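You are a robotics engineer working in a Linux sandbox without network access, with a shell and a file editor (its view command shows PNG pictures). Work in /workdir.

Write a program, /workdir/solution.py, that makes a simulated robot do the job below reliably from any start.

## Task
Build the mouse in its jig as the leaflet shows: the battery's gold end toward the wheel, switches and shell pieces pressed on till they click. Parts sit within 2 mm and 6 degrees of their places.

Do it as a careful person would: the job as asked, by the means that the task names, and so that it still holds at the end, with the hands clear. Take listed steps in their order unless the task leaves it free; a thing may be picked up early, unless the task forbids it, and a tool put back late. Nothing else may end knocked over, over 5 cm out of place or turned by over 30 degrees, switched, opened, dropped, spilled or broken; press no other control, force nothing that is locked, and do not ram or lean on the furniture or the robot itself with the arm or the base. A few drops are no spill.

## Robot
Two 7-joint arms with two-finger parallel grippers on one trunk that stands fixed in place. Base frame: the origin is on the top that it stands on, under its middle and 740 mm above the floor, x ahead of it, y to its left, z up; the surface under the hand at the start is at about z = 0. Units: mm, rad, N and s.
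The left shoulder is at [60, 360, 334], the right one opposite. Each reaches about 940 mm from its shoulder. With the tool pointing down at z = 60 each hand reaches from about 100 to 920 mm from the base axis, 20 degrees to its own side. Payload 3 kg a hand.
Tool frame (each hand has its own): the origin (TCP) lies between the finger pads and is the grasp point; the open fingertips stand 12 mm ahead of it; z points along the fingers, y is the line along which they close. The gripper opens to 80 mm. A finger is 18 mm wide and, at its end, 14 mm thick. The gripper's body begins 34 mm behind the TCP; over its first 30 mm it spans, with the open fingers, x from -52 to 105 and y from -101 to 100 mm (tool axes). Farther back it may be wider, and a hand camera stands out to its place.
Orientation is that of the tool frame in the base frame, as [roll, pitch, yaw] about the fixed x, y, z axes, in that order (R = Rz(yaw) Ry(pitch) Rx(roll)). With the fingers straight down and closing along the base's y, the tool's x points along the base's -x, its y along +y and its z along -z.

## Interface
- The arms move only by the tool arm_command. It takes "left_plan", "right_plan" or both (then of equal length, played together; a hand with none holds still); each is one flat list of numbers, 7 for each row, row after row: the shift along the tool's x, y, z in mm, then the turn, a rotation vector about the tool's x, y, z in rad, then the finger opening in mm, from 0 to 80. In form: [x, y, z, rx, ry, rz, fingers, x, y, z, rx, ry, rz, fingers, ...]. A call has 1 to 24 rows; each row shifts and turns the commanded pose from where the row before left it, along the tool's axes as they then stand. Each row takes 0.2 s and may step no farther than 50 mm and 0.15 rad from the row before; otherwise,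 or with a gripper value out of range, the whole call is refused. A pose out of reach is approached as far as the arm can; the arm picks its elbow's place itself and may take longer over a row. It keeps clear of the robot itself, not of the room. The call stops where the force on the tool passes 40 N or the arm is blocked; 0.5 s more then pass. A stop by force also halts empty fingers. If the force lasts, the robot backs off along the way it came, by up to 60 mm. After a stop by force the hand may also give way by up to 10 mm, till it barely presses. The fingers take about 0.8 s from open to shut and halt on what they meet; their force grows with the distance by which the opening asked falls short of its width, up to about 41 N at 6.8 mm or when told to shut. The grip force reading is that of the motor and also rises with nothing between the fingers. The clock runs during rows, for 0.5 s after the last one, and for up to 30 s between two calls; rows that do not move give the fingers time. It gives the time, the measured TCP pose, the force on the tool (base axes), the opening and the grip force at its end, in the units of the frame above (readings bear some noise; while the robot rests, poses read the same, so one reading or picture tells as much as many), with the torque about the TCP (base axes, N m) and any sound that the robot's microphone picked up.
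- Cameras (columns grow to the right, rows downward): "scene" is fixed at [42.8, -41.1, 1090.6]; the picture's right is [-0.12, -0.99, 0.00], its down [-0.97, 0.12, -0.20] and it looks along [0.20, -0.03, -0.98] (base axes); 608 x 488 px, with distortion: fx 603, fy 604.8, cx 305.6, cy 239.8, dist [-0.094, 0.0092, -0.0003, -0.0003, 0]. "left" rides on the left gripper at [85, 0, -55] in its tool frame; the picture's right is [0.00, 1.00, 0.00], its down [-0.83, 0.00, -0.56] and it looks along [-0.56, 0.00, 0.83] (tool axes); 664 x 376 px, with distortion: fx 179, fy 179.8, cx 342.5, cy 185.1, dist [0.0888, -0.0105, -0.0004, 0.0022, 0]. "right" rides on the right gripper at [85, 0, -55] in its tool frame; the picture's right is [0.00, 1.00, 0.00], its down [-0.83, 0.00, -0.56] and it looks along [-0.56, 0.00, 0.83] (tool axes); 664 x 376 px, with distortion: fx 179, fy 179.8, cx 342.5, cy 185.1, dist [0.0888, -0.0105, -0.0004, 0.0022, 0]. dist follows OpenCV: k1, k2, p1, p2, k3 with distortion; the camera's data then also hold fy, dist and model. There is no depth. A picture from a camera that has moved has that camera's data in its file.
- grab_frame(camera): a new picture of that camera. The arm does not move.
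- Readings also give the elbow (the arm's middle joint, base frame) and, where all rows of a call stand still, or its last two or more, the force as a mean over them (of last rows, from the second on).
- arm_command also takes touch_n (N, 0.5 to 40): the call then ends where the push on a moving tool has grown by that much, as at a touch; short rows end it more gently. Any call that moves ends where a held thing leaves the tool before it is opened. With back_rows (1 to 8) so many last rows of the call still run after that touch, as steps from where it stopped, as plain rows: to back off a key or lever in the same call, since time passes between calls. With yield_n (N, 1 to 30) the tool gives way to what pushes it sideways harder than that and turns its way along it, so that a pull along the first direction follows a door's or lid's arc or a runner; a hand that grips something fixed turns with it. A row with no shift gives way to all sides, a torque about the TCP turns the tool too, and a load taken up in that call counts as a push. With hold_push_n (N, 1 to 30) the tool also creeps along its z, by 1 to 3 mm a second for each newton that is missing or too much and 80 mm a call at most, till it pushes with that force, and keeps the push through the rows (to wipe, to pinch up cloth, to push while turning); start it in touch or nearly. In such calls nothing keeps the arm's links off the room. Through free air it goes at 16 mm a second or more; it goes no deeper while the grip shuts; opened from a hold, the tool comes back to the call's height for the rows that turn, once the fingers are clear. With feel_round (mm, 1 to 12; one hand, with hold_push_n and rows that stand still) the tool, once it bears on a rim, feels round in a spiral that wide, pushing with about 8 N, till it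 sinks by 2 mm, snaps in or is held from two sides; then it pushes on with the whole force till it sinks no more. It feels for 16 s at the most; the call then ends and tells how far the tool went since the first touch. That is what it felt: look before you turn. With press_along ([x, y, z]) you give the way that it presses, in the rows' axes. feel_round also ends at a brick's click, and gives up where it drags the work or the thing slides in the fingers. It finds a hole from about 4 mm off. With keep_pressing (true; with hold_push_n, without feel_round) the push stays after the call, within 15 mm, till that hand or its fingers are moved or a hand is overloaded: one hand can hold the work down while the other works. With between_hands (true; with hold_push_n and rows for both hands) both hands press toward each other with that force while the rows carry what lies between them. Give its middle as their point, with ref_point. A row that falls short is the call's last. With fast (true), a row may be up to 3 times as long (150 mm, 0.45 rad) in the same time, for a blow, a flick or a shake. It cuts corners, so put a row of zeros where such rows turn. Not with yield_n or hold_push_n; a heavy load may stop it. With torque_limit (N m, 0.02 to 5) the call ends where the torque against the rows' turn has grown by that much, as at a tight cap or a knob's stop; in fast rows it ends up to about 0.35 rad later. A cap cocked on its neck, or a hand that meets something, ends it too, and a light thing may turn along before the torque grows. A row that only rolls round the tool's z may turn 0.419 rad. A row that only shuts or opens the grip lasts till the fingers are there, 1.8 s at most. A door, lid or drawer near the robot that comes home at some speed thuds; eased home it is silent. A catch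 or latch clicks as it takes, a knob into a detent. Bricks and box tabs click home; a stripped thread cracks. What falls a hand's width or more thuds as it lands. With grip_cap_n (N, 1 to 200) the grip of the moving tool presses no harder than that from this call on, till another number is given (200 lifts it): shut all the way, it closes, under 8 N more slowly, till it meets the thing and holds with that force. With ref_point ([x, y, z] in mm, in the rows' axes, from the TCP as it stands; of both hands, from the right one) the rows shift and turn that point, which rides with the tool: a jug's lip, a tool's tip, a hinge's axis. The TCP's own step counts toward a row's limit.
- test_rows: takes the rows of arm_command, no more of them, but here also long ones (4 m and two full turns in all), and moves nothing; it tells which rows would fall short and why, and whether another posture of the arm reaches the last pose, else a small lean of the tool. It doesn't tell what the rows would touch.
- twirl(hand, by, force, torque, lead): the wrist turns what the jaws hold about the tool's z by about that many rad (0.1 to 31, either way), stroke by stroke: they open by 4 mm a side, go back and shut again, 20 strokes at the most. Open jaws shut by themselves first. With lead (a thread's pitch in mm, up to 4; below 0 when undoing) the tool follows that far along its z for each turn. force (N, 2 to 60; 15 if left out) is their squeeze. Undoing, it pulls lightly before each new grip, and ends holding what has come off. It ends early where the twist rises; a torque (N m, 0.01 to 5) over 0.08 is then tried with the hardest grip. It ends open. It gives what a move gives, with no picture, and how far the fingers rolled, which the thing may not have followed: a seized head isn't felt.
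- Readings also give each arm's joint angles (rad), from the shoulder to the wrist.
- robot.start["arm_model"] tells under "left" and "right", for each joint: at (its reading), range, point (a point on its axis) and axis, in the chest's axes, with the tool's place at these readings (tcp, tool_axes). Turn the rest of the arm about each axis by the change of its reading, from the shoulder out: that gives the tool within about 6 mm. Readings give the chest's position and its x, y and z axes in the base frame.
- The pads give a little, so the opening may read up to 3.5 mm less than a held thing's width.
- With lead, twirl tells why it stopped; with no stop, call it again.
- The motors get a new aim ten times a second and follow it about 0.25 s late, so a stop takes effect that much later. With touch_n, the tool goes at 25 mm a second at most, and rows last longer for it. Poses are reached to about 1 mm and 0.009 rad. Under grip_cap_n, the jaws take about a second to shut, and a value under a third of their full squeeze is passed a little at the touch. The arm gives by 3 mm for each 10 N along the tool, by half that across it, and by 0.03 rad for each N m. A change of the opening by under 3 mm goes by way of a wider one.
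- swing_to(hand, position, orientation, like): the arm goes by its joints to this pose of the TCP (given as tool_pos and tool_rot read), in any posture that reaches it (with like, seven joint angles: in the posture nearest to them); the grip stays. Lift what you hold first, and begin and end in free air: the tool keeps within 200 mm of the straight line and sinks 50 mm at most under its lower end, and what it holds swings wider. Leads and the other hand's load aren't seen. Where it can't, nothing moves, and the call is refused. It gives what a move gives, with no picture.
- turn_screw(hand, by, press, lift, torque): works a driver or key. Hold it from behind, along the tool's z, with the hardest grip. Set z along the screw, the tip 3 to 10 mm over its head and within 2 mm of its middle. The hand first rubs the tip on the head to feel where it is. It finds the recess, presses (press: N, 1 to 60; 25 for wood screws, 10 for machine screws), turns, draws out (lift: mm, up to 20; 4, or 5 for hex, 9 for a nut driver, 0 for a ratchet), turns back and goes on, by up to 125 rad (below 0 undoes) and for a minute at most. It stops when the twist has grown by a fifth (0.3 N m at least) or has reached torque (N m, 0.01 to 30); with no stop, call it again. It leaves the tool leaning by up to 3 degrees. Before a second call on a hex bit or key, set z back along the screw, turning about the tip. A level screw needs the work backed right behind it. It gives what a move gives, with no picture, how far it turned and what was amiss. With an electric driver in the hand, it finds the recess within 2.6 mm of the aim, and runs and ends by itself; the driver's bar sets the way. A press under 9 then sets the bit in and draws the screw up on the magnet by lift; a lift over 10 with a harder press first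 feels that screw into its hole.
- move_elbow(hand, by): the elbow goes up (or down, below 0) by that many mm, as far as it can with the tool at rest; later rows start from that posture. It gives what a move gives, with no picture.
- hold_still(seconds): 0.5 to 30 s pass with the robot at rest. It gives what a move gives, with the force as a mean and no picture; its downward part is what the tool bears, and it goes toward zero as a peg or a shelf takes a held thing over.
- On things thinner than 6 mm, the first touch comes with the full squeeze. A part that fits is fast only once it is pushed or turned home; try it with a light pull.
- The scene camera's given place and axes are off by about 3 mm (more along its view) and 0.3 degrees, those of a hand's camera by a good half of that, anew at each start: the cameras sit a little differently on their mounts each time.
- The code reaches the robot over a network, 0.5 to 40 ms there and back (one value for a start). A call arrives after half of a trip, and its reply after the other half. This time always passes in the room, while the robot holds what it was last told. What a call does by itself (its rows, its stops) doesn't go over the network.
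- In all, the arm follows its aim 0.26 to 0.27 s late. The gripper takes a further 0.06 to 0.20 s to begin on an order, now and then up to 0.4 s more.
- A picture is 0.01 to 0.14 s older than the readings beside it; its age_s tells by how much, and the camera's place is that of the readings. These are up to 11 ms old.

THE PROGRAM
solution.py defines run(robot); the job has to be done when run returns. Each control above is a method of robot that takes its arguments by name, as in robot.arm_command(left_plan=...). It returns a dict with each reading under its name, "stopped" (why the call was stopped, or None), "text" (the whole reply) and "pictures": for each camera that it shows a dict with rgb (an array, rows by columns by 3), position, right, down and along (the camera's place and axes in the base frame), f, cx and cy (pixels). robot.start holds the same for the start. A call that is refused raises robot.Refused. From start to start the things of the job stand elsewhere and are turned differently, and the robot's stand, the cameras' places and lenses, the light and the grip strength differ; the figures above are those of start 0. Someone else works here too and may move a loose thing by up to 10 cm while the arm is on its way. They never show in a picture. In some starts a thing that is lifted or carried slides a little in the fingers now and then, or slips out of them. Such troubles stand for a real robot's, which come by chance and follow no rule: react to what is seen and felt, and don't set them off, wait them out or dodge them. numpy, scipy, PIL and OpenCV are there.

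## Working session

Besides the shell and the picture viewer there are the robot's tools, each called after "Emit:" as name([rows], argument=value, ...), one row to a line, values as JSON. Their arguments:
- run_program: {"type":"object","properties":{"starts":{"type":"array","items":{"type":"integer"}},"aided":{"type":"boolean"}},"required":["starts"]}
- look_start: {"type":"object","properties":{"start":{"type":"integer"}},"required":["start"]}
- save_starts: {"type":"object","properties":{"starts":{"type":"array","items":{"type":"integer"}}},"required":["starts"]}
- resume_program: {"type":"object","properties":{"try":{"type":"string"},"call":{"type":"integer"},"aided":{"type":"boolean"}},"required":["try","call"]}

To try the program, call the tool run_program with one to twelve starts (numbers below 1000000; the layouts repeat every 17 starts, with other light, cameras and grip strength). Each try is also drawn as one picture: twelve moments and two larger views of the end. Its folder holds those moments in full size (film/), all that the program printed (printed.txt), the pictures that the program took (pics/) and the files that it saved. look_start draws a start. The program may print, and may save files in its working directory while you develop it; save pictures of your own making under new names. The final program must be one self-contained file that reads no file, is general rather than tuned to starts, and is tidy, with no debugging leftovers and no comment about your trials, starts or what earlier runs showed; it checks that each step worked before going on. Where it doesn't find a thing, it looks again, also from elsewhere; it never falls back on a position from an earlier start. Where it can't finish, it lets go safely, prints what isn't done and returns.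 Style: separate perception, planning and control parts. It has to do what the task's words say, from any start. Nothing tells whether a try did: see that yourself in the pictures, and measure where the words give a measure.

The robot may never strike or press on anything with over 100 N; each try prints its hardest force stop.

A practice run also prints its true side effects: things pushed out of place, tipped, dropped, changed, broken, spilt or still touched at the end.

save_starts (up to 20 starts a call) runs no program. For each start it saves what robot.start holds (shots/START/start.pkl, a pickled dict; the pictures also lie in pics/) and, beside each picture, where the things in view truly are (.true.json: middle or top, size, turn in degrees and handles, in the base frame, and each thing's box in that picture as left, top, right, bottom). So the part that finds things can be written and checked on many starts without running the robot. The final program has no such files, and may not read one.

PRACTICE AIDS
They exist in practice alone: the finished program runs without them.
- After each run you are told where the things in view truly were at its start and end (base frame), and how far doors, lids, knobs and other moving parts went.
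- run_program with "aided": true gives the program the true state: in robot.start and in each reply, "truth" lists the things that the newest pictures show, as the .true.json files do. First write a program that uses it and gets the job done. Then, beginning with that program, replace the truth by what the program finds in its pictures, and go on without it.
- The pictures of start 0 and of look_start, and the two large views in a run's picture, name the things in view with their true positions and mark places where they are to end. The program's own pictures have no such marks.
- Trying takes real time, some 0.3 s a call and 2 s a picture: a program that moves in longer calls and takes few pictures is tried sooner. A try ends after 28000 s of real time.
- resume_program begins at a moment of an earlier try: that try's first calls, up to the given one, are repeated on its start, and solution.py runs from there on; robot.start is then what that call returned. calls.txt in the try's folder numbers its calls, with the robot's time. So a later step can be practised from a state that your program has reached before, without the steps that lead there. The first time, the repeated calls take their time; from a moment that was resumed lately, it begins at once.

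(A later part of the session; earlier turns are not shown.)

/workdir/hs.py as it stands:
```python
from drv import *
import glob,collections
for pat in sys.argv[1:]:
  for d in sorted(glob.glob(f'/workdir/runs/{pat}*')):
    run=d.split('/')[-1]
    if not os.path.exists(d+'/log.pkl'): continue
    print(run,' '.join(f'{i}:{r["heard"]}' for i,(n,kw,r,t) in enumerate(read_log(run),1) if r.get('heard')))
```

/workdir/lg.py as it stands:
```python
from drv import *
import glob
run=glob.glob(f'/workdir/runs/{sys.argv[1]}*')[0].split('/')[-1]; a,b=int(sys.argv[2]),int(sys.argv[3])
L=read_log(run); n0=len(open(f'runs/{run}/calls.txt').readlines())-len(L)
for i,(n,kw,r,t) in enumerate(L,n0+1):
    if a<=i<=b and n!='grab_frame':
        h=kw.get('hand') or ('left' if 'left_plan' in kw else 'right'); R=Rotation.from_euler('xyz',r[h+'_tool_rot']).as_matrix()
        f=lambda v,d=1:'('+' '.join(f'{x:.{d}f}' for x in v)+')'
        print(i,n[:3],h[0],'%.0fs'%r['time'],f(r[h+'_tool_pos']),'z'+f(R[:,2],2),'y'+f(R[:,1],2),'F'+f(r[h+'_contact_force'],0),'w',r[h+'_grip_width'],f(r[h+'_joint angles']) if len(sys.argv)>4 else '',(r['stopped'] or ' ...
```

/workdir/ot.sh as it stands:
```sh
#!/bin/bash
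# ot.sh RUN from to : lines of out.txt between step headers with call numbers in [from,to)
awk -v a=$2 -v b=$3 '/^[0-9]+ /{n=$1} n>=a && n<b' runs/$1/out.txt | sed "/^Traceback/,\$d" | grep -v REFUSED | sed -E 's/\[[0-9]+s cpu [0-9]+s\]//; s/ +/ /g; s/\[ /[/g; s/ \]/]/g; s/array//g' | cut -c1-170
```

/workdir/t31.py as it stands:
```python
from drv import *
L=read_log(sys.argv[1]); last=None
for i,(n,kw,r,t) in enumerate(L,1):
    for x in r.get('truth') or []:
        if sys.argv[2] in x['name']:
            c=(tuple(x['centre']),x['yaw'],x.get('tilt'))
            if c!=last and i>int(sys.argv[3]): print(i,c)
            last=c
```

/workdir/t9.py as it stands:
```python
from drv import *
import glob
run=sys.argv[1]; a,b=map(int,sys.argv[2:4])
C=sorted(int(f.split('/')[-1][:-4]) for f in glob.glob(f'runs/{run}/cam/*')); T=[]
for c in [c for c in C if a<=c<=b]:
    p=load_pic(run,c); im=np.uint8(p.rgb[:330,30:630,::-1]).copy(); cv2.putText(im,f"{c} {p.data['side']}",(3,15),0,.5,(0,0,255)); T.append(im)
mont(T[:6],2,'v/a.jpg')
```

Emit:
run_program(starts=[132,119,109,127,111,125], aided=true)

```text
start 132: the program ran to its end; ended at 1355 s after 759 calls; force stops 0; side effects: none; picture: runs/041_start132/film.png
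truly, at the start (base frame, mm): sensor lens middle [320.0, -256.0, 20.0], turned 101.0 degrees; mouse circuit board middle [113.0, 16.0, 9.0], turned -58.0 degrees; steel weight middle [395.0, -130.0, 19.0], turned 52.0 degrees; steel weight middle [226.0, -340.0, 19.0], turned 158.0 degrees; scroll wheel middle [255.0, 50.0, 26.0], turned -90.0 degrees; mouse battery middle [225.0, 78.0, 19.0], turned 167.0 degrees; red microswitch middle [133.0, -55.0, 5.0], turned 41.0 degrees; red microswitch middle [96.0, 181.0, 5.0], turned -143.0 degrees; nose strip middle [364.0, -106.0, 16.0], turned -88.0 degrees; orange speed key middle [204.0, -190.0, 16.0], turned -128.0 degrees; left mouse button middle [346.0, 220.0, 20.0], turned 121.0 degrees; right mouse button middle [118.0, -130.0, 21.0], turned -74.0 degrees; teal palm cover middle [363.0, -52.0, 28.0], turned 93.0 degrees; mouse leaflet middle [585.0, -22.0, 133.0], turned -90.0 degrees; brown work board middle [300.0, -35.0, 15.0], turned -90.0 degrees; grey mouse base middle [250.0, -35.0, 19.0], turned -90.0 degrees
truly, at the end (base frame, mm): sensor lens middle [261.0, -34.0, 22.0], turned 92.0 degrees; mouse circuit board middle [275.0, -34.0, 30.0], turned -88.0 degrees; steel weight middle [395.0, -130.0, 19.0], turned 52.0 degrees; steel weight middle [226.0, -340.0, 19.0], turned 158.0 degrees; scroll wheel middle [255.0, 50.0, 26.0], turned -90.0 degrees; mouse battery middle [225.0, 78.0, 19.0], turned 167.0 degrees; red microswitch middle [287.0, -46.0, 27.0], turned 92.0 degrees; red microswitch middle [286.0, -21.0, 27.0], turned -88.0 degrees; nose strip middle [364.0, -106.0, 16.0], turned -88.0 degrees; orange speed key middle [204.0, -190.0, 16.0], turned -128.0 degrees; left mouse button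 middle [346.0, 220.0, 20.0], turned 121.0 degrees; right mouse button middle [118.0, -130.0, 21.0], turned -74.0 degrees; teal palm cover middle [363.0, -52.0, 28.0], turned 93.0 degrees
!! 286 it slipped out of the fingers
!! 386 it does not sit in its place
!! 432 it does not sit in its place
!! 478 it does not sit in its place
!! 524 it does not sit in its place
!! 570 it does not sit in its place
!! 616 it does not sit in its place
!! 662 it does not sit in its place
!! 710 it does not sit in its place
Stopped at the switch: it does not sit in its place. Not fitted: switch, wheel, battery, weight, weight, speed key, nose strip, left button, right button, palm cover.
758 [1331s cpu 216s 640M]

start 119: the program ran to its end; ended at 1426 s after 835 calls; force stops 0; side effects: none; picture: runs/041_start119/film.png
truly, at the start (base frame, mm): sensor lens middle [142.0, 33.0, 20.0], turned 146.0 degrees; mouse circuit board middle [415.0, -176.0, 21.0], turned -88.0 degrees; steel weight middle [311.0, 14.0, 19.0], turned -19.0 degrees; steel weight middle [361.0, -124.0, 19.0], turned 52.0 degrees; scroll wheel middle [255.0, 0.0, 26.0], turned -90.0 degrees; mouse battery middle [387.0, -58.0, 19.0], turned 100.0 degrees; red microswitch middle [264.0, 168.0, 17.0], turned 39.0 degrees; nose strip middle [265.0, -382.0, 16.0], turned 124.0 degrees; orange speed key middle [318.0, -325.0, 16.0], turned -18.0 degrees; left mouse button middle [341.0, 38.0, 23.0], turned 69.0 degrees; right mouse button middle [119.0, -235.0, 8.0], turned 24.0 degrees; teal palm cover middle [110.0, 141.0, 21.0], turned 94.0 degrees; mouse leaflet middle [574.0, -50.0, 133.0], turned -90.0 degrees
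truly, at the end (base frame, mm): scroll wheel middle [284.0, -85.0, 37.0], turned -89.0 degrees; nose strip middle [302.0, -85.0, 27.0], turned -89.0 degrees; orange speed key middle [263.0, -86.0, 37.0], turned -89.0 degrees; left mouse button middle [281.0, -68.0, 33.0], turned -88.0 degrees; right mouse button middle [282.0, -102.0, 33.0], turned -90.0 degrees; teal palm cover middle [225.0, -86.0, 33.0], turned -89.0 degrees
!! 626 the left arm stopped on its way: out of reach
The mouse is built.
827 [1508s cpu 222s 506M]

start 109: the program ran to its end; ended at 1748 s after 1081 calls; force stops 0; side effects: none; picture: runs/041_start109/film.png
truly, at the start (base frame, mm): sensor lens middle [399.0, -112.0, 20.0], turned 22.0 degrees; mouse circuit board middle [147.0, 111.0, 9.0], turned 56.0 degrees; steel weight middle [438.0, -191.0, 19.0], turned -94.0 degrees; scroll wheel middle [305.0, 50.0, 26.0], turned -90.0 degrees; mouse battery middle [145.0, -188.0, 7.0], turned 170.0 degrees; nose strip middle [388.0, -172.0, 16.0], turned -63.0 degrees; left mouse button middle [464.0, 53.0, 20.0], turned -59.0 degrees; right mouse button middle [431.0, -73.0, 20.0], turned 2.0 degrees; teal palm cover middle [229.0, 163.0, 29.0], turned 10.0 degrees; mouse leaflet middle [625.0, -35.0, 133.0], turned -90.0 degrees
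truly, at the end (base frame, mm): scroll wheel middle [333.0, -36.0, 37.0], turned -90.0 degrees; orange speed key middle [313.0, -35.0, 37.0], turned -92.0 degrees; left mouse button middle [331.0, -19.0, 33.0], turned -90.0 degrees; right mouse button middle [330.0, -53.0, 33.0], turned -92.0 degrees; teal palm cover middle [274.0, -35.0, 33.0], turned -91.0 degrees
!! 233 it slipped out of the fingers
!! 456 it slipped out of the fingers
!! 519 it slipped out of the fingers
!! 877 it slipped out of the fingers
!! 902 it slipped out of the fingers
!! 921 it slipped out of the fingers
!! 941 it slipped out of the fingers
!! 960 the fingers missed it
!! 979 the fingers missed it
The mouse is built.
1074 [1700s cpu 252s 573M]

start 127: the program ran to its end; ended at 1252 s after 727 calls; force stops 0; side effects: none; picture: runs/041_start127/film.png
truly, at the start (base frame, mm): sensor lens middle [408.0, -113.0, 20.0], turned -175.0 degrees; mouse circuit board middle [477.0, 111.0, 21.0], turned -28.0 degrees; steel weight middle [424.0, -217.0, 19.0], turned -85.0 degrees; steel weight middle [245.0, -168.0, 19.0], turned 66.0 degrees; scroll wheel middle [305.0, 50.0, 26.0], turned -90.0 degrees; mouse battery middle [161.0, -170.0, 7.0], turned -33.0 degrees; red microswitch middle [377.0, 88.0, 17.0], turned 124.0 degrees; red microswitch middle [426.0, 196.0, 17.0], turned -150.0 degrees; nose strip middle [377.0, -299.0, 16.0], turned -132.0 degrees; orange speed key middle [237.0, -310.0, 16.0], turned -8.0 degrees; left mouse button middle [420.0, -237.0, 21.0], turned 36.0 degrees; right mouse button middle [326.0, -108.0, 20.0], turned -142.0 degrees; teal palm cover middle [184.0, -10.0, 22.0], turned -153.0 degrees; mouse leaflet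 middle [635.0, -31.0, 133.0], turned -90.0 degrees; brown work board middle [350.0, -35.0, 15.0], turned -90.0 degrees; grey mouse base middle [300.0, -35.0, 19.0], turned -90.0 degrees
truly, at the end (base frame, mm): sensor lens middle [311.0, -35.0, 22.0], turned -90.0 degrees; mouse circuit board middle [325.0, -34.0, 30.0], turned -89.0 degrees; steel weight middle [437.0, 9.0, 19.0], turned -71.0 degrees; steel weight middle [275.0, -18.0, 22.0], turned -2.0 degrees; scroll wheel middle [333.0, -35.0, 37.0], turned -89.0 degrees; mouse battery middle [275.0, -35.0, 22.0], turned -90.0 degrees; red microswitch middle [336.0, -22.0, 27.0], turned 91.0 degrees; red microswitch middle [337.0, -47.0, 27.0], turned -90.0 degrees; nose strip middle [377.0, -299.0, 16.0], turned -132.0 degrees; orange speed key middle [237.0, -310.0, 16.0], turned -8.0 degrees; left mouse button middle [449.0, -6.0, 21.0], turned 63.0 degrees; right mouse button middle [326.0, -108.0, 20.0], turned -142.0 degrees; teal palm cover middle [184.0, -10.0, 22.0], turned -153.0 degrees
!! 143 it slid in the fingers
!! 357 it is no longer where it was seen
!! 369 it is no longer where it was seen
Stopped at the weight: it was not found. Not fitted: weight, speed key, nose strip, left button, right button, palm cover.
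725 [1262s cpu 284s 782M]

start 111: the program ran to its end; ended at 1649 s after 972 calls; force stops 0; side effects: none; picture: runs/041_start111/film.png
truly, at the start (base frame, mm): sensor lens middle [389.0, 213.0, 20.0], turned -22.0 degrees; mouse circuit board middle [442.0, 124.0, 21.0], turned 168.0 degrees; steel weight middle [221.0, -147.0, 19.0], turned 47.0 degrees; steel weight middle [421.0, -81.0, 19.0], turned -22.0 degrees; scroll wheel middle [305.0, 50.0, 26.0], turned -90.0 degrees; mouse battery middle [200.0, -94.0, 19.0], turned 119.0 degrees; nose strip middle [202.0, -202.0, 16.0], turned -115.0 degrees; orange speed key middle [154.0, -186.0, 2.0], turned -7.0 degrees; left mouse button middle [359.0, -188.0, 20.0], turned 130.0 degrees; right mouse button middle [204.0, -271.0, 20.0], turned -7.0 degrees; teal palm cover middle [258.0, 129.0, 29.0], turned -119.0 degrees; mouse leaflet middle [629.0, -59.0, 133.0], turned -90.0 degrees; brown work board middle [350.0, -35.0, 15.0], turned -90.0 degrees; grey mouse base middle [300.0, -35.0, 19.0], turned -90.0 degrees
truly, at the end (base frame, mm): steel weight middle [275.0, -53.0, 22.0], turned -53.0 degrees; steel weight middle [275.0, -19.0, 22.0], turned 86.0 degrees; scroll wheel middle [333.0, -36.0, 37.0], turned -91.0 degrees; mouse battery middle [275.0, -36.0, 22.0], turned -91.0 degrees; orange speed key middle [312.0, -36.0, 37.0], turned -91.0 degrees; left mouse button middle [330.0, -19.0, 33.0], turned -89.0 degrees; right mouse button middle [330.0, -53.0, 33.0], turned -91.0 degrees; teal palm cover middle [274.0, -36.0, 33.0], turned -90.0 degrees
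!! 424 the right arm stopped in a swing: stopped (left hand): the held thing left the tool; the commanded pose
!! 453 the other hand missed it
!! 598 it slipped out of the fingers
!! 653 it slipped out of the fingers
!! 741 it slipped out of the fingers
The mouse is built.
956 [1653s cpu 226s 475M]

start 125: the program ran to its end; ended at 1069 s after 655 calls; force stops 0; side effects: none; picture: runs/041_start125/film.png
truly, at the start (base frame, mm): sensor lens middle [180.0, -44.0, 8.0], turned 83.0 degrees; mouse circuit board middle [193.0, -96.0, 21.0], turned -60.0 degrees; steel weight middle [239.0, -282.0, 19.0], turned -117.0 degrees; steel weight middle [463.0, -159.0, 19.0], turned -78.0 degrees; scroll wheel middle [305.0, 50.0, 26.0], turned -90.0 degrees; mouse battery middle [462.0, -205.0, 19.0], turned -7.0 degrees; red microswitch middle [326.0, 138.0, 17.0], turned -80.0 degrees; red microswitch middle [414.0, 170.0, 17.0], turned 96.0 degrees; nose strip middle [182.0, -279.0, 4.0], turned 176.0 degrees; orange speed key middle [146.0, -169.0, 2.0], turned -163.0 degrees; left mouse button middle [380.0, -184.0, 20.0], turned 93.0 degrees; right mouse button middle [209.0, -258.0, 20.0], turned 77.0 degrees; teal palm cover middle [233.0, 259.0, 28.0], turned -162.0 degrees; mouse leaflet middle [625.0, -35.0, 133.0], turned -90.0 degrees; brown work board middle [350.0, -35.0, 15.0], turned -90.0 degrees; grey mouse base middle [300.0, -35.0, 19.0], turned -90.0 degrees
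truly, at the end (base frame, mm): sensor lens middle [311.0, -35.0, 22.0], turned 90.0 degrees; mouse circuit board middle [325.0, -35.0, 30.0], turned -90.0 degrees; steel weight middle [276.0, -19.0, 22.0], turned 17.0 degrees; steel weight middle [276.0, -52.0, 22.0], turned -71.0 degrees; scroll wheel middle [333.0, -35.0, 37.0], turned -90.0 degrees; mouse battery middle [275.0, -35.0, 22.0], turned -90.0 degrees; orange speed key middle [313.0, -35.0, 37.0], turned -89.0 degrees; left mouse button middle [330.0, -18.0, 33.0], turned -89.0 degrees; right mouse button middle [330.0, -51.0, 33.0], turned -90.0 degrees; teal palm cover middle [274.0, -35.0, 33.0], turned -89.0 degrees
The mouse is built.
653 [1095s cpu 153s 424M]
```

```bash
cd /workdir; python hs.py 041; ./ot.sh 041_start132 270 440 | head -70
```

```text
041_start109 332:snap 355:snap 628:snap 745:snap 820:snap 1028:snap 1065:snap
041_start111 201:snap 224:snap 388:snap 566:snap 598:thud 653:thud 829:snap 905:snap 947:snap
041_start119 247:snap 271:snap 433:snap 535:snap 610:snap 715:snap 818:snap
041_start125 182:snap 205:snap 344:snap 461:snap 534:snap 606:snap 644:snap
041_start127 249:snap 272:snap
041_start132 269:snap
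276 switch [504s cpu 113s 640M]
 again 0.55 0.14 cost 2.4
 grasp left [-0.64 0.21 0.26] [0.2 0.1 0.2] width 12.9 of 13.4 [0.7 0.8 0.2] 0.3
!! 286 it slipped out of the fingers 
287 switch [520s cpu 117s 640M]
 board 289 [0. 0.18 -0.] [0. 0. 0.2] 1.69
 examined 296 [110. -39. 4.] 73 2 False ('switch', ([110. , -39.1, 2.7]), 0.93)
 again 0.85 0.05 cost 1.8
 grasp left [-1.36 -0.55 -0.34] [0. 0.1 0.] width 12.3 of 12.7 [0.3 -0.2 -0.4] 0.8
 laid 308 [360. 136. 15.] [0.28 1.28 -1.38] [0. -0.2 0.1] [-1. 0.01 0.04]
 examined 315 [360. 136. 15.] 105 2 False ('switch', ([359.2, 136.3, 14.8]), 1.03)
 again 0.92 0.03 cost 7.5
 grasp right [0.39 0.18 0.19] [0. -0. 0.] width 12.2 of 12.7 [-0.4 0.8 -0.4] 1.1
 held 1 [-0.32 -0.04 -0.5] [-0.4 0.2 0.2] 33 1.0 12.1
 held 2 [0.34 -0.06 -1.23] [-0.3 -1. 0.4] 31 0.9 12.1
 grasp left [-0.06 0.98 -1.08] [-0.1 0.2 -0.2] width 11.9 of 12.7 [-0.3 -0.2 0.1] 0
 held 3 [-0.41 -0.03 -0.44] [-0.2 -5.3 -0.2] 32 1.06 11.8
 hover 354 left [7.68 0.04 16.68] [-0.4 -174.7 0.3]
 held 1 [0.24 -0.13 0.29] [0. -0. -0.] 29 0.76 11.8
 poke [0.76 0.1 0.35] 1 0 11.8
 push [-0.8 -0.76 0.25] [0.1 0.1 0.4] {'snaps': 1, 'pops': 0}
 base 366 [0.02 -1.05 -0.03] [-0. 0. -0.] 1.59 placed [0.58 -0.36 0.62] [-0.2 0.4 0.2] 0.83 true [0.5 -0.6 -1.1] yaw 90.0 tilt 180
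 press switch 370 [-0.22 -0.31 -0.18] [-0. -0. 0.1] {'snaps': 1, 'pops': 0} [18.35 36.89 32.2] [0. 0. -1.]
 base 376 [0.11 -1.12 -0.03] [-0. 0. 0.1] 1.58 placed [0.44 -0.26 0.6] [-0.1 0.3 0.1] 0.8 true [0.5 0.3 -1.] yaw 90.0 tilt 180
 press switch 380 [0.23 -0.28 -0.58] [0. -0. -0.] {'snaps': 1, 'pops': 0} [18.35 36.88 32.2] [0. 0. -1.]
 base 386 [0.27 -0.92 -0.04] [-0. 0. 0.2] 1.6 placed [0.27 -0.27 0.56] [-0.1 0.2 0.1] 0.84 true [0.3 0.1 -1.] yaw 90.0 tilt 180
!! 386 it does not sit in its place 
387 switch [680s cpu 134s 640M]
 board 389 [0.02 0.2 0.] [-0. 0. 0.] 1.68
 again 0.68 0.04 cost 3.4
 grasp left [0.22 0.14 -0.01] [-0.1 0.1 -0.1] width 11.7 of 12.7 [0.4 -0.7 -0.2] 0
 held 1 [0.24 -0.07 0.34] [-0. -0.1 0.] 27 0.84 11.7
 hover 400 left [5.33 0. 16.19] [-0. 179.8 0.]
 held 1 [0.23 -0.11 0.31] [0. 0.1 -0.] 26 0.8 11.7
 poke [0.68 0.34 0.35] 1 0 11.7
 push [1.34 -0.58 0.05] [0.1 0.1 -0.] {'snaps': 1, 'pops': 0}
 base 412 [-0.16 -0.51 -0.04] [-0. -0. 1.] 1.56 placed [0.7 0.4 0.48] [-0.1 0.5 0.1] 0.83 true [0. -0.4 -0.9] yaw 90.0 tilt 180
 press switch 416 [1.03 -0.86 -0.47] [-0. 0.1 -0.2] {'snaps': 1, 'pops': 0} [18.35 36.77 32.2] [0. 0. -1.]
 base 422 [-0.23 -0.81 -0.04] [-0. -0. 1.3] 1.59 placed [0.58 0.25 0.56] [-0. 0.2 0.] 0.85 true [0.4 0.2 -1.] yaw 91.0 tilt 180
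 press switch 426 [0.17 0.26 -0.27] [0.1 -0. 0.1] {'snaps': 1, 'pops': 0} [18.35 36.73 32.2] [0. 0. -1.]
 base 432 [0.13 -0.74 -0.04] [-0. -0. 1.4] 1.59 placed [0.21 0.23 0.49] [-0.2 0.3 0.2] 0.83 true [0.3 0.2 -0.9] yaw 91.0 tilt 180
!! 432 it does not sit in its place 
433 switch [761s cpu 144s 640M]
 board 435 [-0.13 0.25 0.] [-0. 0. 0.1] 1.69
 again 0.69 0.04 cost 3.4
 grasp left [-0.11 -0.52 -0.43] [0.2 -0.1 -0.] width 11.7 of 12.7 [-0.2 0.6 0.7] 0
 held 1 [-0.07 -0.03 -0.01] [0. -0.1 0.] 28 0.86 11.7
 hover 446 left [5.97 0. 15.77] [0. 179.7 0.]
 held 1 [0.16 -0.01 0.19] [-0.1 0.2 0.1] 27 0.79 11.7
 poke [-0.41 -0.01 0.05] 1 0 11.7
 push [0.48 0.01 -0.15] [-0.1 -0.1 -0.1] {'snaps': 1, 'pops': 0}
 base 458 [-0.02 -0.13 -0.03] [-0. -0. 1.7] 1.57 placed [0.35 0.14 0.6] [-0.1 0.5 -0.] 0.81 true [-0.2 -0. -1.] yaw 91.0 tilt 180
 press switch 462 [-0.29 -0.79 -0.48] [0. -0.2 -0.] {'snaps': 1, 'pops': 0} [18.35 36.69 32.2] [0. 0. -1.]
 base 468 [-0.02 -0.12 -0.02] [-0. -0. 1.9] 1.59 placed [0.42 0.22 0.6] [-0.1 0.4 0.1] 0.84 true [-0.4 -0.1 -1.] yaw 92.0 tilt 180
 press switch 472 [0.17 -0.6 -0.49] [-0. 0.1 -0.2] {'snaps': 1, 'pops': 0} [18.35 36.67 32.2] [0. 0. -1.]
 base 478 [-0.03 -0.14 -0.04] [-0. -0. 1.9] 1.6 placed [0.29 -0.17 0.56] [0. 0.1 0.1] 0.83 true [0. -0.2 -1.] yaw 92.0 tilt 180
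!! 478 it does not sit in its place 
```

```bash
cd /workdir && ./ot.sh 041_start127 330 800 | head -70; python t31.py 041_start127 "left mouse" 0 | head -5;  grep -h "tuck\|  board" runs/041*/out.txt | cut -c1-100
```

```text
333 weight [594s cpu 124s 404M]
 again 0.86 0.04 cost 0.9
 grasp left [0.67 0.16 2.] [-0.2 0. -0.1] width 14.9 of 11.0 [0.7 1. 3.4] 0
 laid 345 [441. 15. 24.] [0.69 0.37 3.92] [-0.1 0. -0.] [0.08 -0.01 1.]
 examined 352 [441. 15. 24.] 878 2 False ('left button', ([448.2, 1.5, 20.4]), 0.96)
 examined 352 [441. 15. 24.] 63 2 False ('weight', ([440.8, 21.4, 17.4]), 0.76)
 again 0.21 0.06 cost 1.1
!! 357 it is no longer where it was seen 
357 weight [653s cpu 142s 409M]
 board 359 [0.14 0.16 0.] [0. 0. 0.3] 1.59
 review 365 [1.26 -1.62 -0.04] [-4. -1.7 19.2] 0.67
 again 0.14 0.11 cost 1.9
!! 369 it is no longer where it was seen 
369 weight [678s cpu 150s 415M]
 board 371 [0.1 0.05 -0.] [-0. -0. 0.1] 1.56
 review 377 [0.42 -1.1 0.2] [1.8 1. -9.1] 0.76
 again 0.83 0.14 cost 3.2
 grasp left [-0.28 -0.17 -0.24] [0.2 -0.1 0.1] width 9.6 of 10.9 [-0.3 0.2 -0.6] 0
 held 1 [-0.08 -0.15 -0.08] [0.1 0.1 -0.] 21 1.03 9.6
 hover 397 left [-0.26 0.01 14.76] [0. 179.6 0.]
 held 1 [0.05 -0.19 0.12] [-0.1 0. 0.] 23 1.1 9.6
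 poke [-0.18 -0.19 2.29] 2 0 9.6
 base 409 [-0.28 -0.69 -0.05] [0. -0. 0.7] 1.6 placed [-0. 0.61 0.09] [-0.2 -1.5 -0.] 1.31 true [-0.7 0. 0.8] yaw -2.0 tilt 0
 still wheel 0.97 [-0.46 -0.22 0.21] [0.1 0.1 -2.2]
 still weight 1.31 [0. -0. -0.01] [-0. 0. -0.]
409 weight [764s cpu 180s 415M]
 examined 420 [444. -28. 17.] 108 2 False ('left button', ([447.8, -4.4, 19.5]), 0.73)
 examined 445 [160. -36. 4.] 8 2 False None
 !! the left arm finds no free way [[1.72 -0.17 0.49 2.86 -0.08 1.09 -1.64]]
 examined 477 [201. -30. 16.] 21 2 False None
 examined 505 [157. -4. 4.] 12 2 False None
 examined 511 [189. -67. 16.] 8 2 False None
 in mouse 541 [19. -28. 9.] 0.53 0.35
 in mouse 541 [14. -26. 25.] 0.35 0.16
 in mouse 541 [17. -23. 11.] 0.56 0.28
 in mouse 541 [10. -11. 22.] 0.45 0.19
 in mouse 541 [19. -2. 11.] 0.63 0.31
 in mouse 541 [9. -2. 22.] 0.55 0.06
 in mouse 541 [1. -49. 10.] 0.8 0.5
 in mouse 541 [-4. -63. 31.] 0.53 0.06
 in mouse 541 [1. -49. 10.] 0.77 0.44
 in mouse 541 [10. -30. 23.] 0.37 0.06
 in mouse 541 [21. 15. 10.] 0.78 0.58
 in mouse 541 [25. 19. 20.] 0.55 0.08
 in mouse 541 [-14. -20. 16.] 0.59 0.3
 in mouse 541 [-3. -9. 25.] 0.61 0.19
 in mouse 541 [11. -4. 16.] 0.45 0.4
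 in mouse 541 [8. -2. 20.] 0.57 0.13
 in mouse 541 [26. 31. 17.] 0.49 0.02
 in mouse 541 [26. 32. 18.] 0.5 0.05
 in mouse 541 [-10. 12. 14.] 0.51 0.27
 in mouse 541 [-3. 7. 23.] 0.6 0.38
 in mouse 541 [-16. -27. 11.] 0.63 0.54
 in mouse 541 [-15. -26. 20.] 0.53 0.25
 in mouse 541 [-17. -23. 10.] 1.1 1.28
 in mouse 541 [-19. -10. 18.] 0.54 0.24
 in mouse 541 [-20. -2. 9.] 0.66 0.5
 in mouse 541 [-16. -5. 21.] 0.59 0.41
 in mouse 541 [-4. 51. 10.] 0.66 0.43
 in mouse 541 [12. 37. 17.] 0.6 0.36
 in mouse 541 [-18. 15. 9.] 0.84 0.52
 in mouse 541 [-19. 12. 18.] 0.62 0.32
 in mouse 541 [-4. 50. 12.] 0.62 0.37
 in mouse 541 [2. 48. 26.] 0.43 -0.03
 in mouse 541 [-29. 35. 9.] 0.49 0.34
 in mouse 541 [-15. 29. 26.] 0.62 0.1
 examined 549 [374. -297. 17.] 148 2 False ('nose strip', ([376.7, -299. , 16.]), 0.84)
 examined 674 [189. -64. 16.] 12 2 False None
 examined 683 [13. -62. 4.] 12 2 False None
 examined 695 [162. 16. 4.] 51 3 True None
1 ((420.0, -237.0, 21.0), 36.0, 97)
340 ((420.0, -237.0, 21.0), 53.0, 103)
341 ((422.0, -235.0, 21.0), 53.0, 101)
342 ((399.0, -231.0, 94.0), 44.0, 93)
343 ((449.0, 0.0, 92.0), -7.0, 86)
  board 235 [-0.04  0.14 -0.  ] [-0.  0.  0.] 1.4
   tuck [-0.3 -0.5 -0.8] [2.  1.5 0. ]
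  board 460 [-0.06 -0.1  -0.  ] [-0.  -0.   0.1] 1.55
  board 521 [ 0.09  0.1  -0.  ] [-0.  -0.   0.3] 1.47
  board 880 [-0.19  0.14 -0.  ] [ 0.  -0.  -0.2] 1.58
  board 905 [-0.2   0.01 -0.  ] [ 0.  -0.  -0.1] 1.69
  board 924 [-0.13 -0.11 -0.  ] [ 0. -0.  0.] 1.74
  board 944 [-0.12  0.03 -0.  ] [ 0. -0. -0.] 1.71
  board 962 [ 0.06 -0.13 -0.  ] [ 0. -0. -0.] 1.69
  board 982 [-0.12 -0.24 -0.  ] [ 0.  -0.  -0.1] 1.7
   tuck [-0.49 -2.5   0.3 ] [ 2.   0.4 -1. ]
  board 427 [-0.04  0.5  -0.  ] [ 0. -0. -0.] 1.74
  board 456 [-0.11  0.39 -0.  ] [ 0. -0.  0.] 1.72
  board 600 [-0.29  0.04  0.  ] [ 0.  -0.  -0.1] 1.7
  board 655 [ 0.07 -0.07 -0.  ] [ 0. -0.  0.] 1.73
  board 744 [0.11 0.08 0.  ] [ 0. -0. -0.] 1.64
   tuck [ 0.85 -0.73  0.14] [ 0.4 -0.4  0.6]
  board 629 [-0.16 -0.03  0.  ] [ 0.  -0.  -0.1] 1.51
   tuck [-0.04 -2.   -0.58] [ 1.1  1.3 -0.8]
  board 146 [ 0.13  0.17 -0.  ] [-0.   0.   0.1] 1.53
   tuck [-0.6  -1.25 -0.25] [ 0.6  0.9 -0.7]
  board 359 [0.14 0.16 0.  ] [0.  0.  0.3] 1.59
  board 371 [ 0.1   0.05 -0.  ] [-0.  -0.   0.1] 1.56
  board 289 [ 0.    0.18 -0.  ] [0.  0.  0.2] 1.69
  board 389 [0.02 0.2  0.  ] [-0.  0.  0.] 1.68
  board 435 [-0.13  0.25  0.  ] [-0.   0.   0.1] 1.69
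  board 481 [-0.13  0.14 -0.  ] [-0.  0. -0.] 1.71
  board 527 [-0.27  0.07  0.  ] [-0.  0. -0.] 1.74
  board 573 [-0.21  0.01  0.  ] [0.  0.  0.1] 1.68
  board 619 [-0.31  0.15  0.  ] [0. 0. 0.] 1.72
  board 665 [-0.03  0.22  0.  ] [-0.  0. -0.] 1.69
  board 713 [-0.03  0.3   0.  ] [ 0.  0. -0.] 1.73
```

```bash
cd /workdir && python t31.py 041_start127 "steel" 300 | awk '!s[$2$3$4]++' | head -20; python lg.py 041_start127 333 400 | cut -c1-90 | awk 'NR<14|| (NR>26&&NR<48)'; python t9.py 041_start127 334 366
```

```text
301 ((424.0, -217.0, 19.0), -85.0, 0)
301 ((245.0, -168.0, 19.0), 66.0, 0)
340 ((425.0, -216.0, 20.0), -84.0, 8)
341 ((425.0, -215.0, 22.0), -87.0, 14)
342 ((401.0, -212.0, 97.0), -89.0, 12)
343 ((441.0, 17.0, 96.0), -57.0, 9)
344 ((441.0, 16.0, 36.0), -57.0, 9)
345 ((441.0, 17.0, 27.0), -58.0, 8)
346 ((440.0, 19.0, 21.0), -62.0, 29)
383 ((437.0, 9.0, 19.0), -71.0, 0)
394 ((300.0, -168.0, 96.0), 66.0, 0)
396 ((275.0, -17.0, 96.0), -2.0, 1)
397 ((276.0, -18.0, 39.0), -2.0, 1)
399 ((274.0, -17.0, 34.0), -2.0, 1)
400 ((275.0, -18.0, 28.0), -2.0, 1)
401 ((275.0, -18.0, 24.0), -2.0, 0)
403 ((275.0, -18.0, 22.0), -2.0, 0)
334 swi l 543s (300.4 -187.5 108.0) z(-0.09 0.34 -0.94) y(-0.47 -0.84 -0.26) F(-0 0 0) w 1
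335 swi l 545s (397.7 -211.1 110.1) z(0.09 -0.12 -0.99) y(-0.30 -0.95 0.08) F(-0 1 0) w 17
336 arm l 546s (418.8 -212.7 68.7) z(0.10 -0.11 -0.99) y(-0.30 -0.95 0.08) F(1 -0 -0) w 18
338 arm l 548s (420.5 -214.1 48.3) z(0.10 -0.11 -0.99) y(-0.30 -0.95 0.08) F(-1 1 -0) w 18
339 swi l 548s (419.0 -214.0 44.8) z(0.10 -0.11 -0.99) y(-0.30 -0.95 0.08) F(-0 -0 0) w 18
340 swi l 549s (420.7 -215.1 33.5) z(0.10 -0.11 -0.99) y(-0.30 -0.95 0.08) F(-0 0 -0) w 18
341 arm l 555s (421.8 -214.9 35.0) z(0.09 -0.12 -0.99) y(-0.30 -0.95 0.09) F(1 1 3) w 14.9
342 arm l 556s (397.6 -211.5 110.7) z(0.09 -0.12 -0.99) y(-0.30 -0.95 0.08) F(-0 0 -1) w 1
343 swi l 558s (438.7 14.9 109.9) z(0.05 0.02 -1.00) y(0.26 -0.97 -0.01) F(0 -0 0) w 14.3 
344 arm l 560s (439.2 13.9 49.5) z(0.05 0.02 -1.00) y(0.26 -0.97 -0.01) F(0 -0 0) w 14.2  
345 arm l 563s (439.1 14.8 41.0) z(0.05 0.02 -1.00) y(0.26 -0.97 -0.01) F(-0 -0 0) w 14.3 
346 arm l 564s (439.1 14.8 41.0) z(0.05 0.02 -1.00) y(0.26 -0.97 -0.01) F(0 1 1) w 19.5   
347 arm l 566s (438.0 14.5 109.7) z(0.05 0.02 -1.00) y(0.26 -0.97 -0.01) F(-1 0 -1) w 19.5
367 arm l 608s (439.5 27.8 60.4) z(0.04 -0.06 -1.00) y(0.98 0.18 0.02) F(-0 0 -0) w 25.0  
369 arm l 609s (419.5 28.4 108.3) z(0.04 -0.06 -1.00) y(0.98 0.18 0.03) F(-0 -0 -0) w 25.0
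370 swi l 611s (304.9 -100.4 84.0) z(-0.09 0.29 -0.95) y(1.00 0.00 -0.09) F(0 1 0) w 25.0 
372 swi l 614s (376.0 -83.4 122.0) z(-0.10 -0.12 -0.99) y(0.95 -0.30 -0.06) F(-0 -1 -0) w 
373 swi l 614s (427.3 -26.4 69.2) z(-0.04 -0.12 -0.99) y(0.95 -0.30 -0.00) F(-0 -1 -0) w 2
375 swi l 619s (443.6 -31.1 111.2) z(0.41 -0.04 -0.91) y(0.31 0.94 0.10) F(0 0 0) w 25.0  
376 swi l 620s (473.6 11.5 80.6) z(0.38 -0.10 -0.92) y(0.26 0.97 0.00) F(-0 -0 0) w 25.0  
378 swi l 646s (448.4 -8.9 110.1) z(0.07 -0.06 -1.00) y(-0.26 0.96 -0.08) F(-0 -0 0) w 25.
379 arm l 648s (468.2 -9.0 64.6) z(0.06 -0.06 -1.00) y(-0.26 0.96 -0.08) F(0 -0 0) w 77.6 
380 arm l 649s (470.1 -9.4 49.6) z(0.06 -0.06 -1.00) y(-0.26 0.96 -0.08) F(-0 -1 -0) w 77.
381 swi l 650s (470.1 -9.7 47.0) z(0.06 -0.06 -1.00) y(-0.26 0.96 -0.08) F(0 1 0) w 77.6  
382 swi l 650s (470.6 -11.0 30.0) z(0.06 -0.06 -1.00) y(-0.26 0.96 -0.08) F(-0 -0 -0) w 77
383 arm l 653s (428.7 -26.3 31.2) z(0.06 -0.06 -1.00) y(-0.26 0.96 -0.07) F(-0 -0 -0) w 77
384 arm l 655s (448.0 -7.8 109.2) z(0.07 -0.06 -1.00) y(-0.26 0.96 -0.08) F(0 -0 -1) w 77.
385 swi l 656s (465.0 15.0 78.6) z(0.16 0.03 -0.99) y(-0.17 0.98 -0.00) F(0 -0 1) w 77.6  
387 swi l 660s (299.5 -168.5 109.6) z(-0.00 0.00 -1.00) y(0.37 0.93 0.00) F(0 0 -0) w 77.6
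388 arm l 662s (245.1 -167.5 69.6) z(0.00 -0.00 -1.00) y(0.37 0.93 0.00) F(0 -1 -1) w 57.7
390 arm l 663s (244.9 -168.0 49.2) z(0.00 0.00 -1.00) y(0.37 0.93 0.00) F(0 0 -1) w 39.6  
391 swi l 664s (244.9 -167.9 45.3) z(0.00 0.00 -1.00) y(0.37 0.93 0.00) F(0 0 0) w 27.5   
392 swi l 665s (244.8 -168.5 33.2) z(0.00 0.00 -1.00) y(0.37 0.93 0.00) F(1 -0 -0) w 18.8 
393 arm l 666s (244.8 -168.3 33.3) z(0.00 0.00 -1.00) y(0.37 0.93 0.00) F(-0 0 -1) w 9.6  
```

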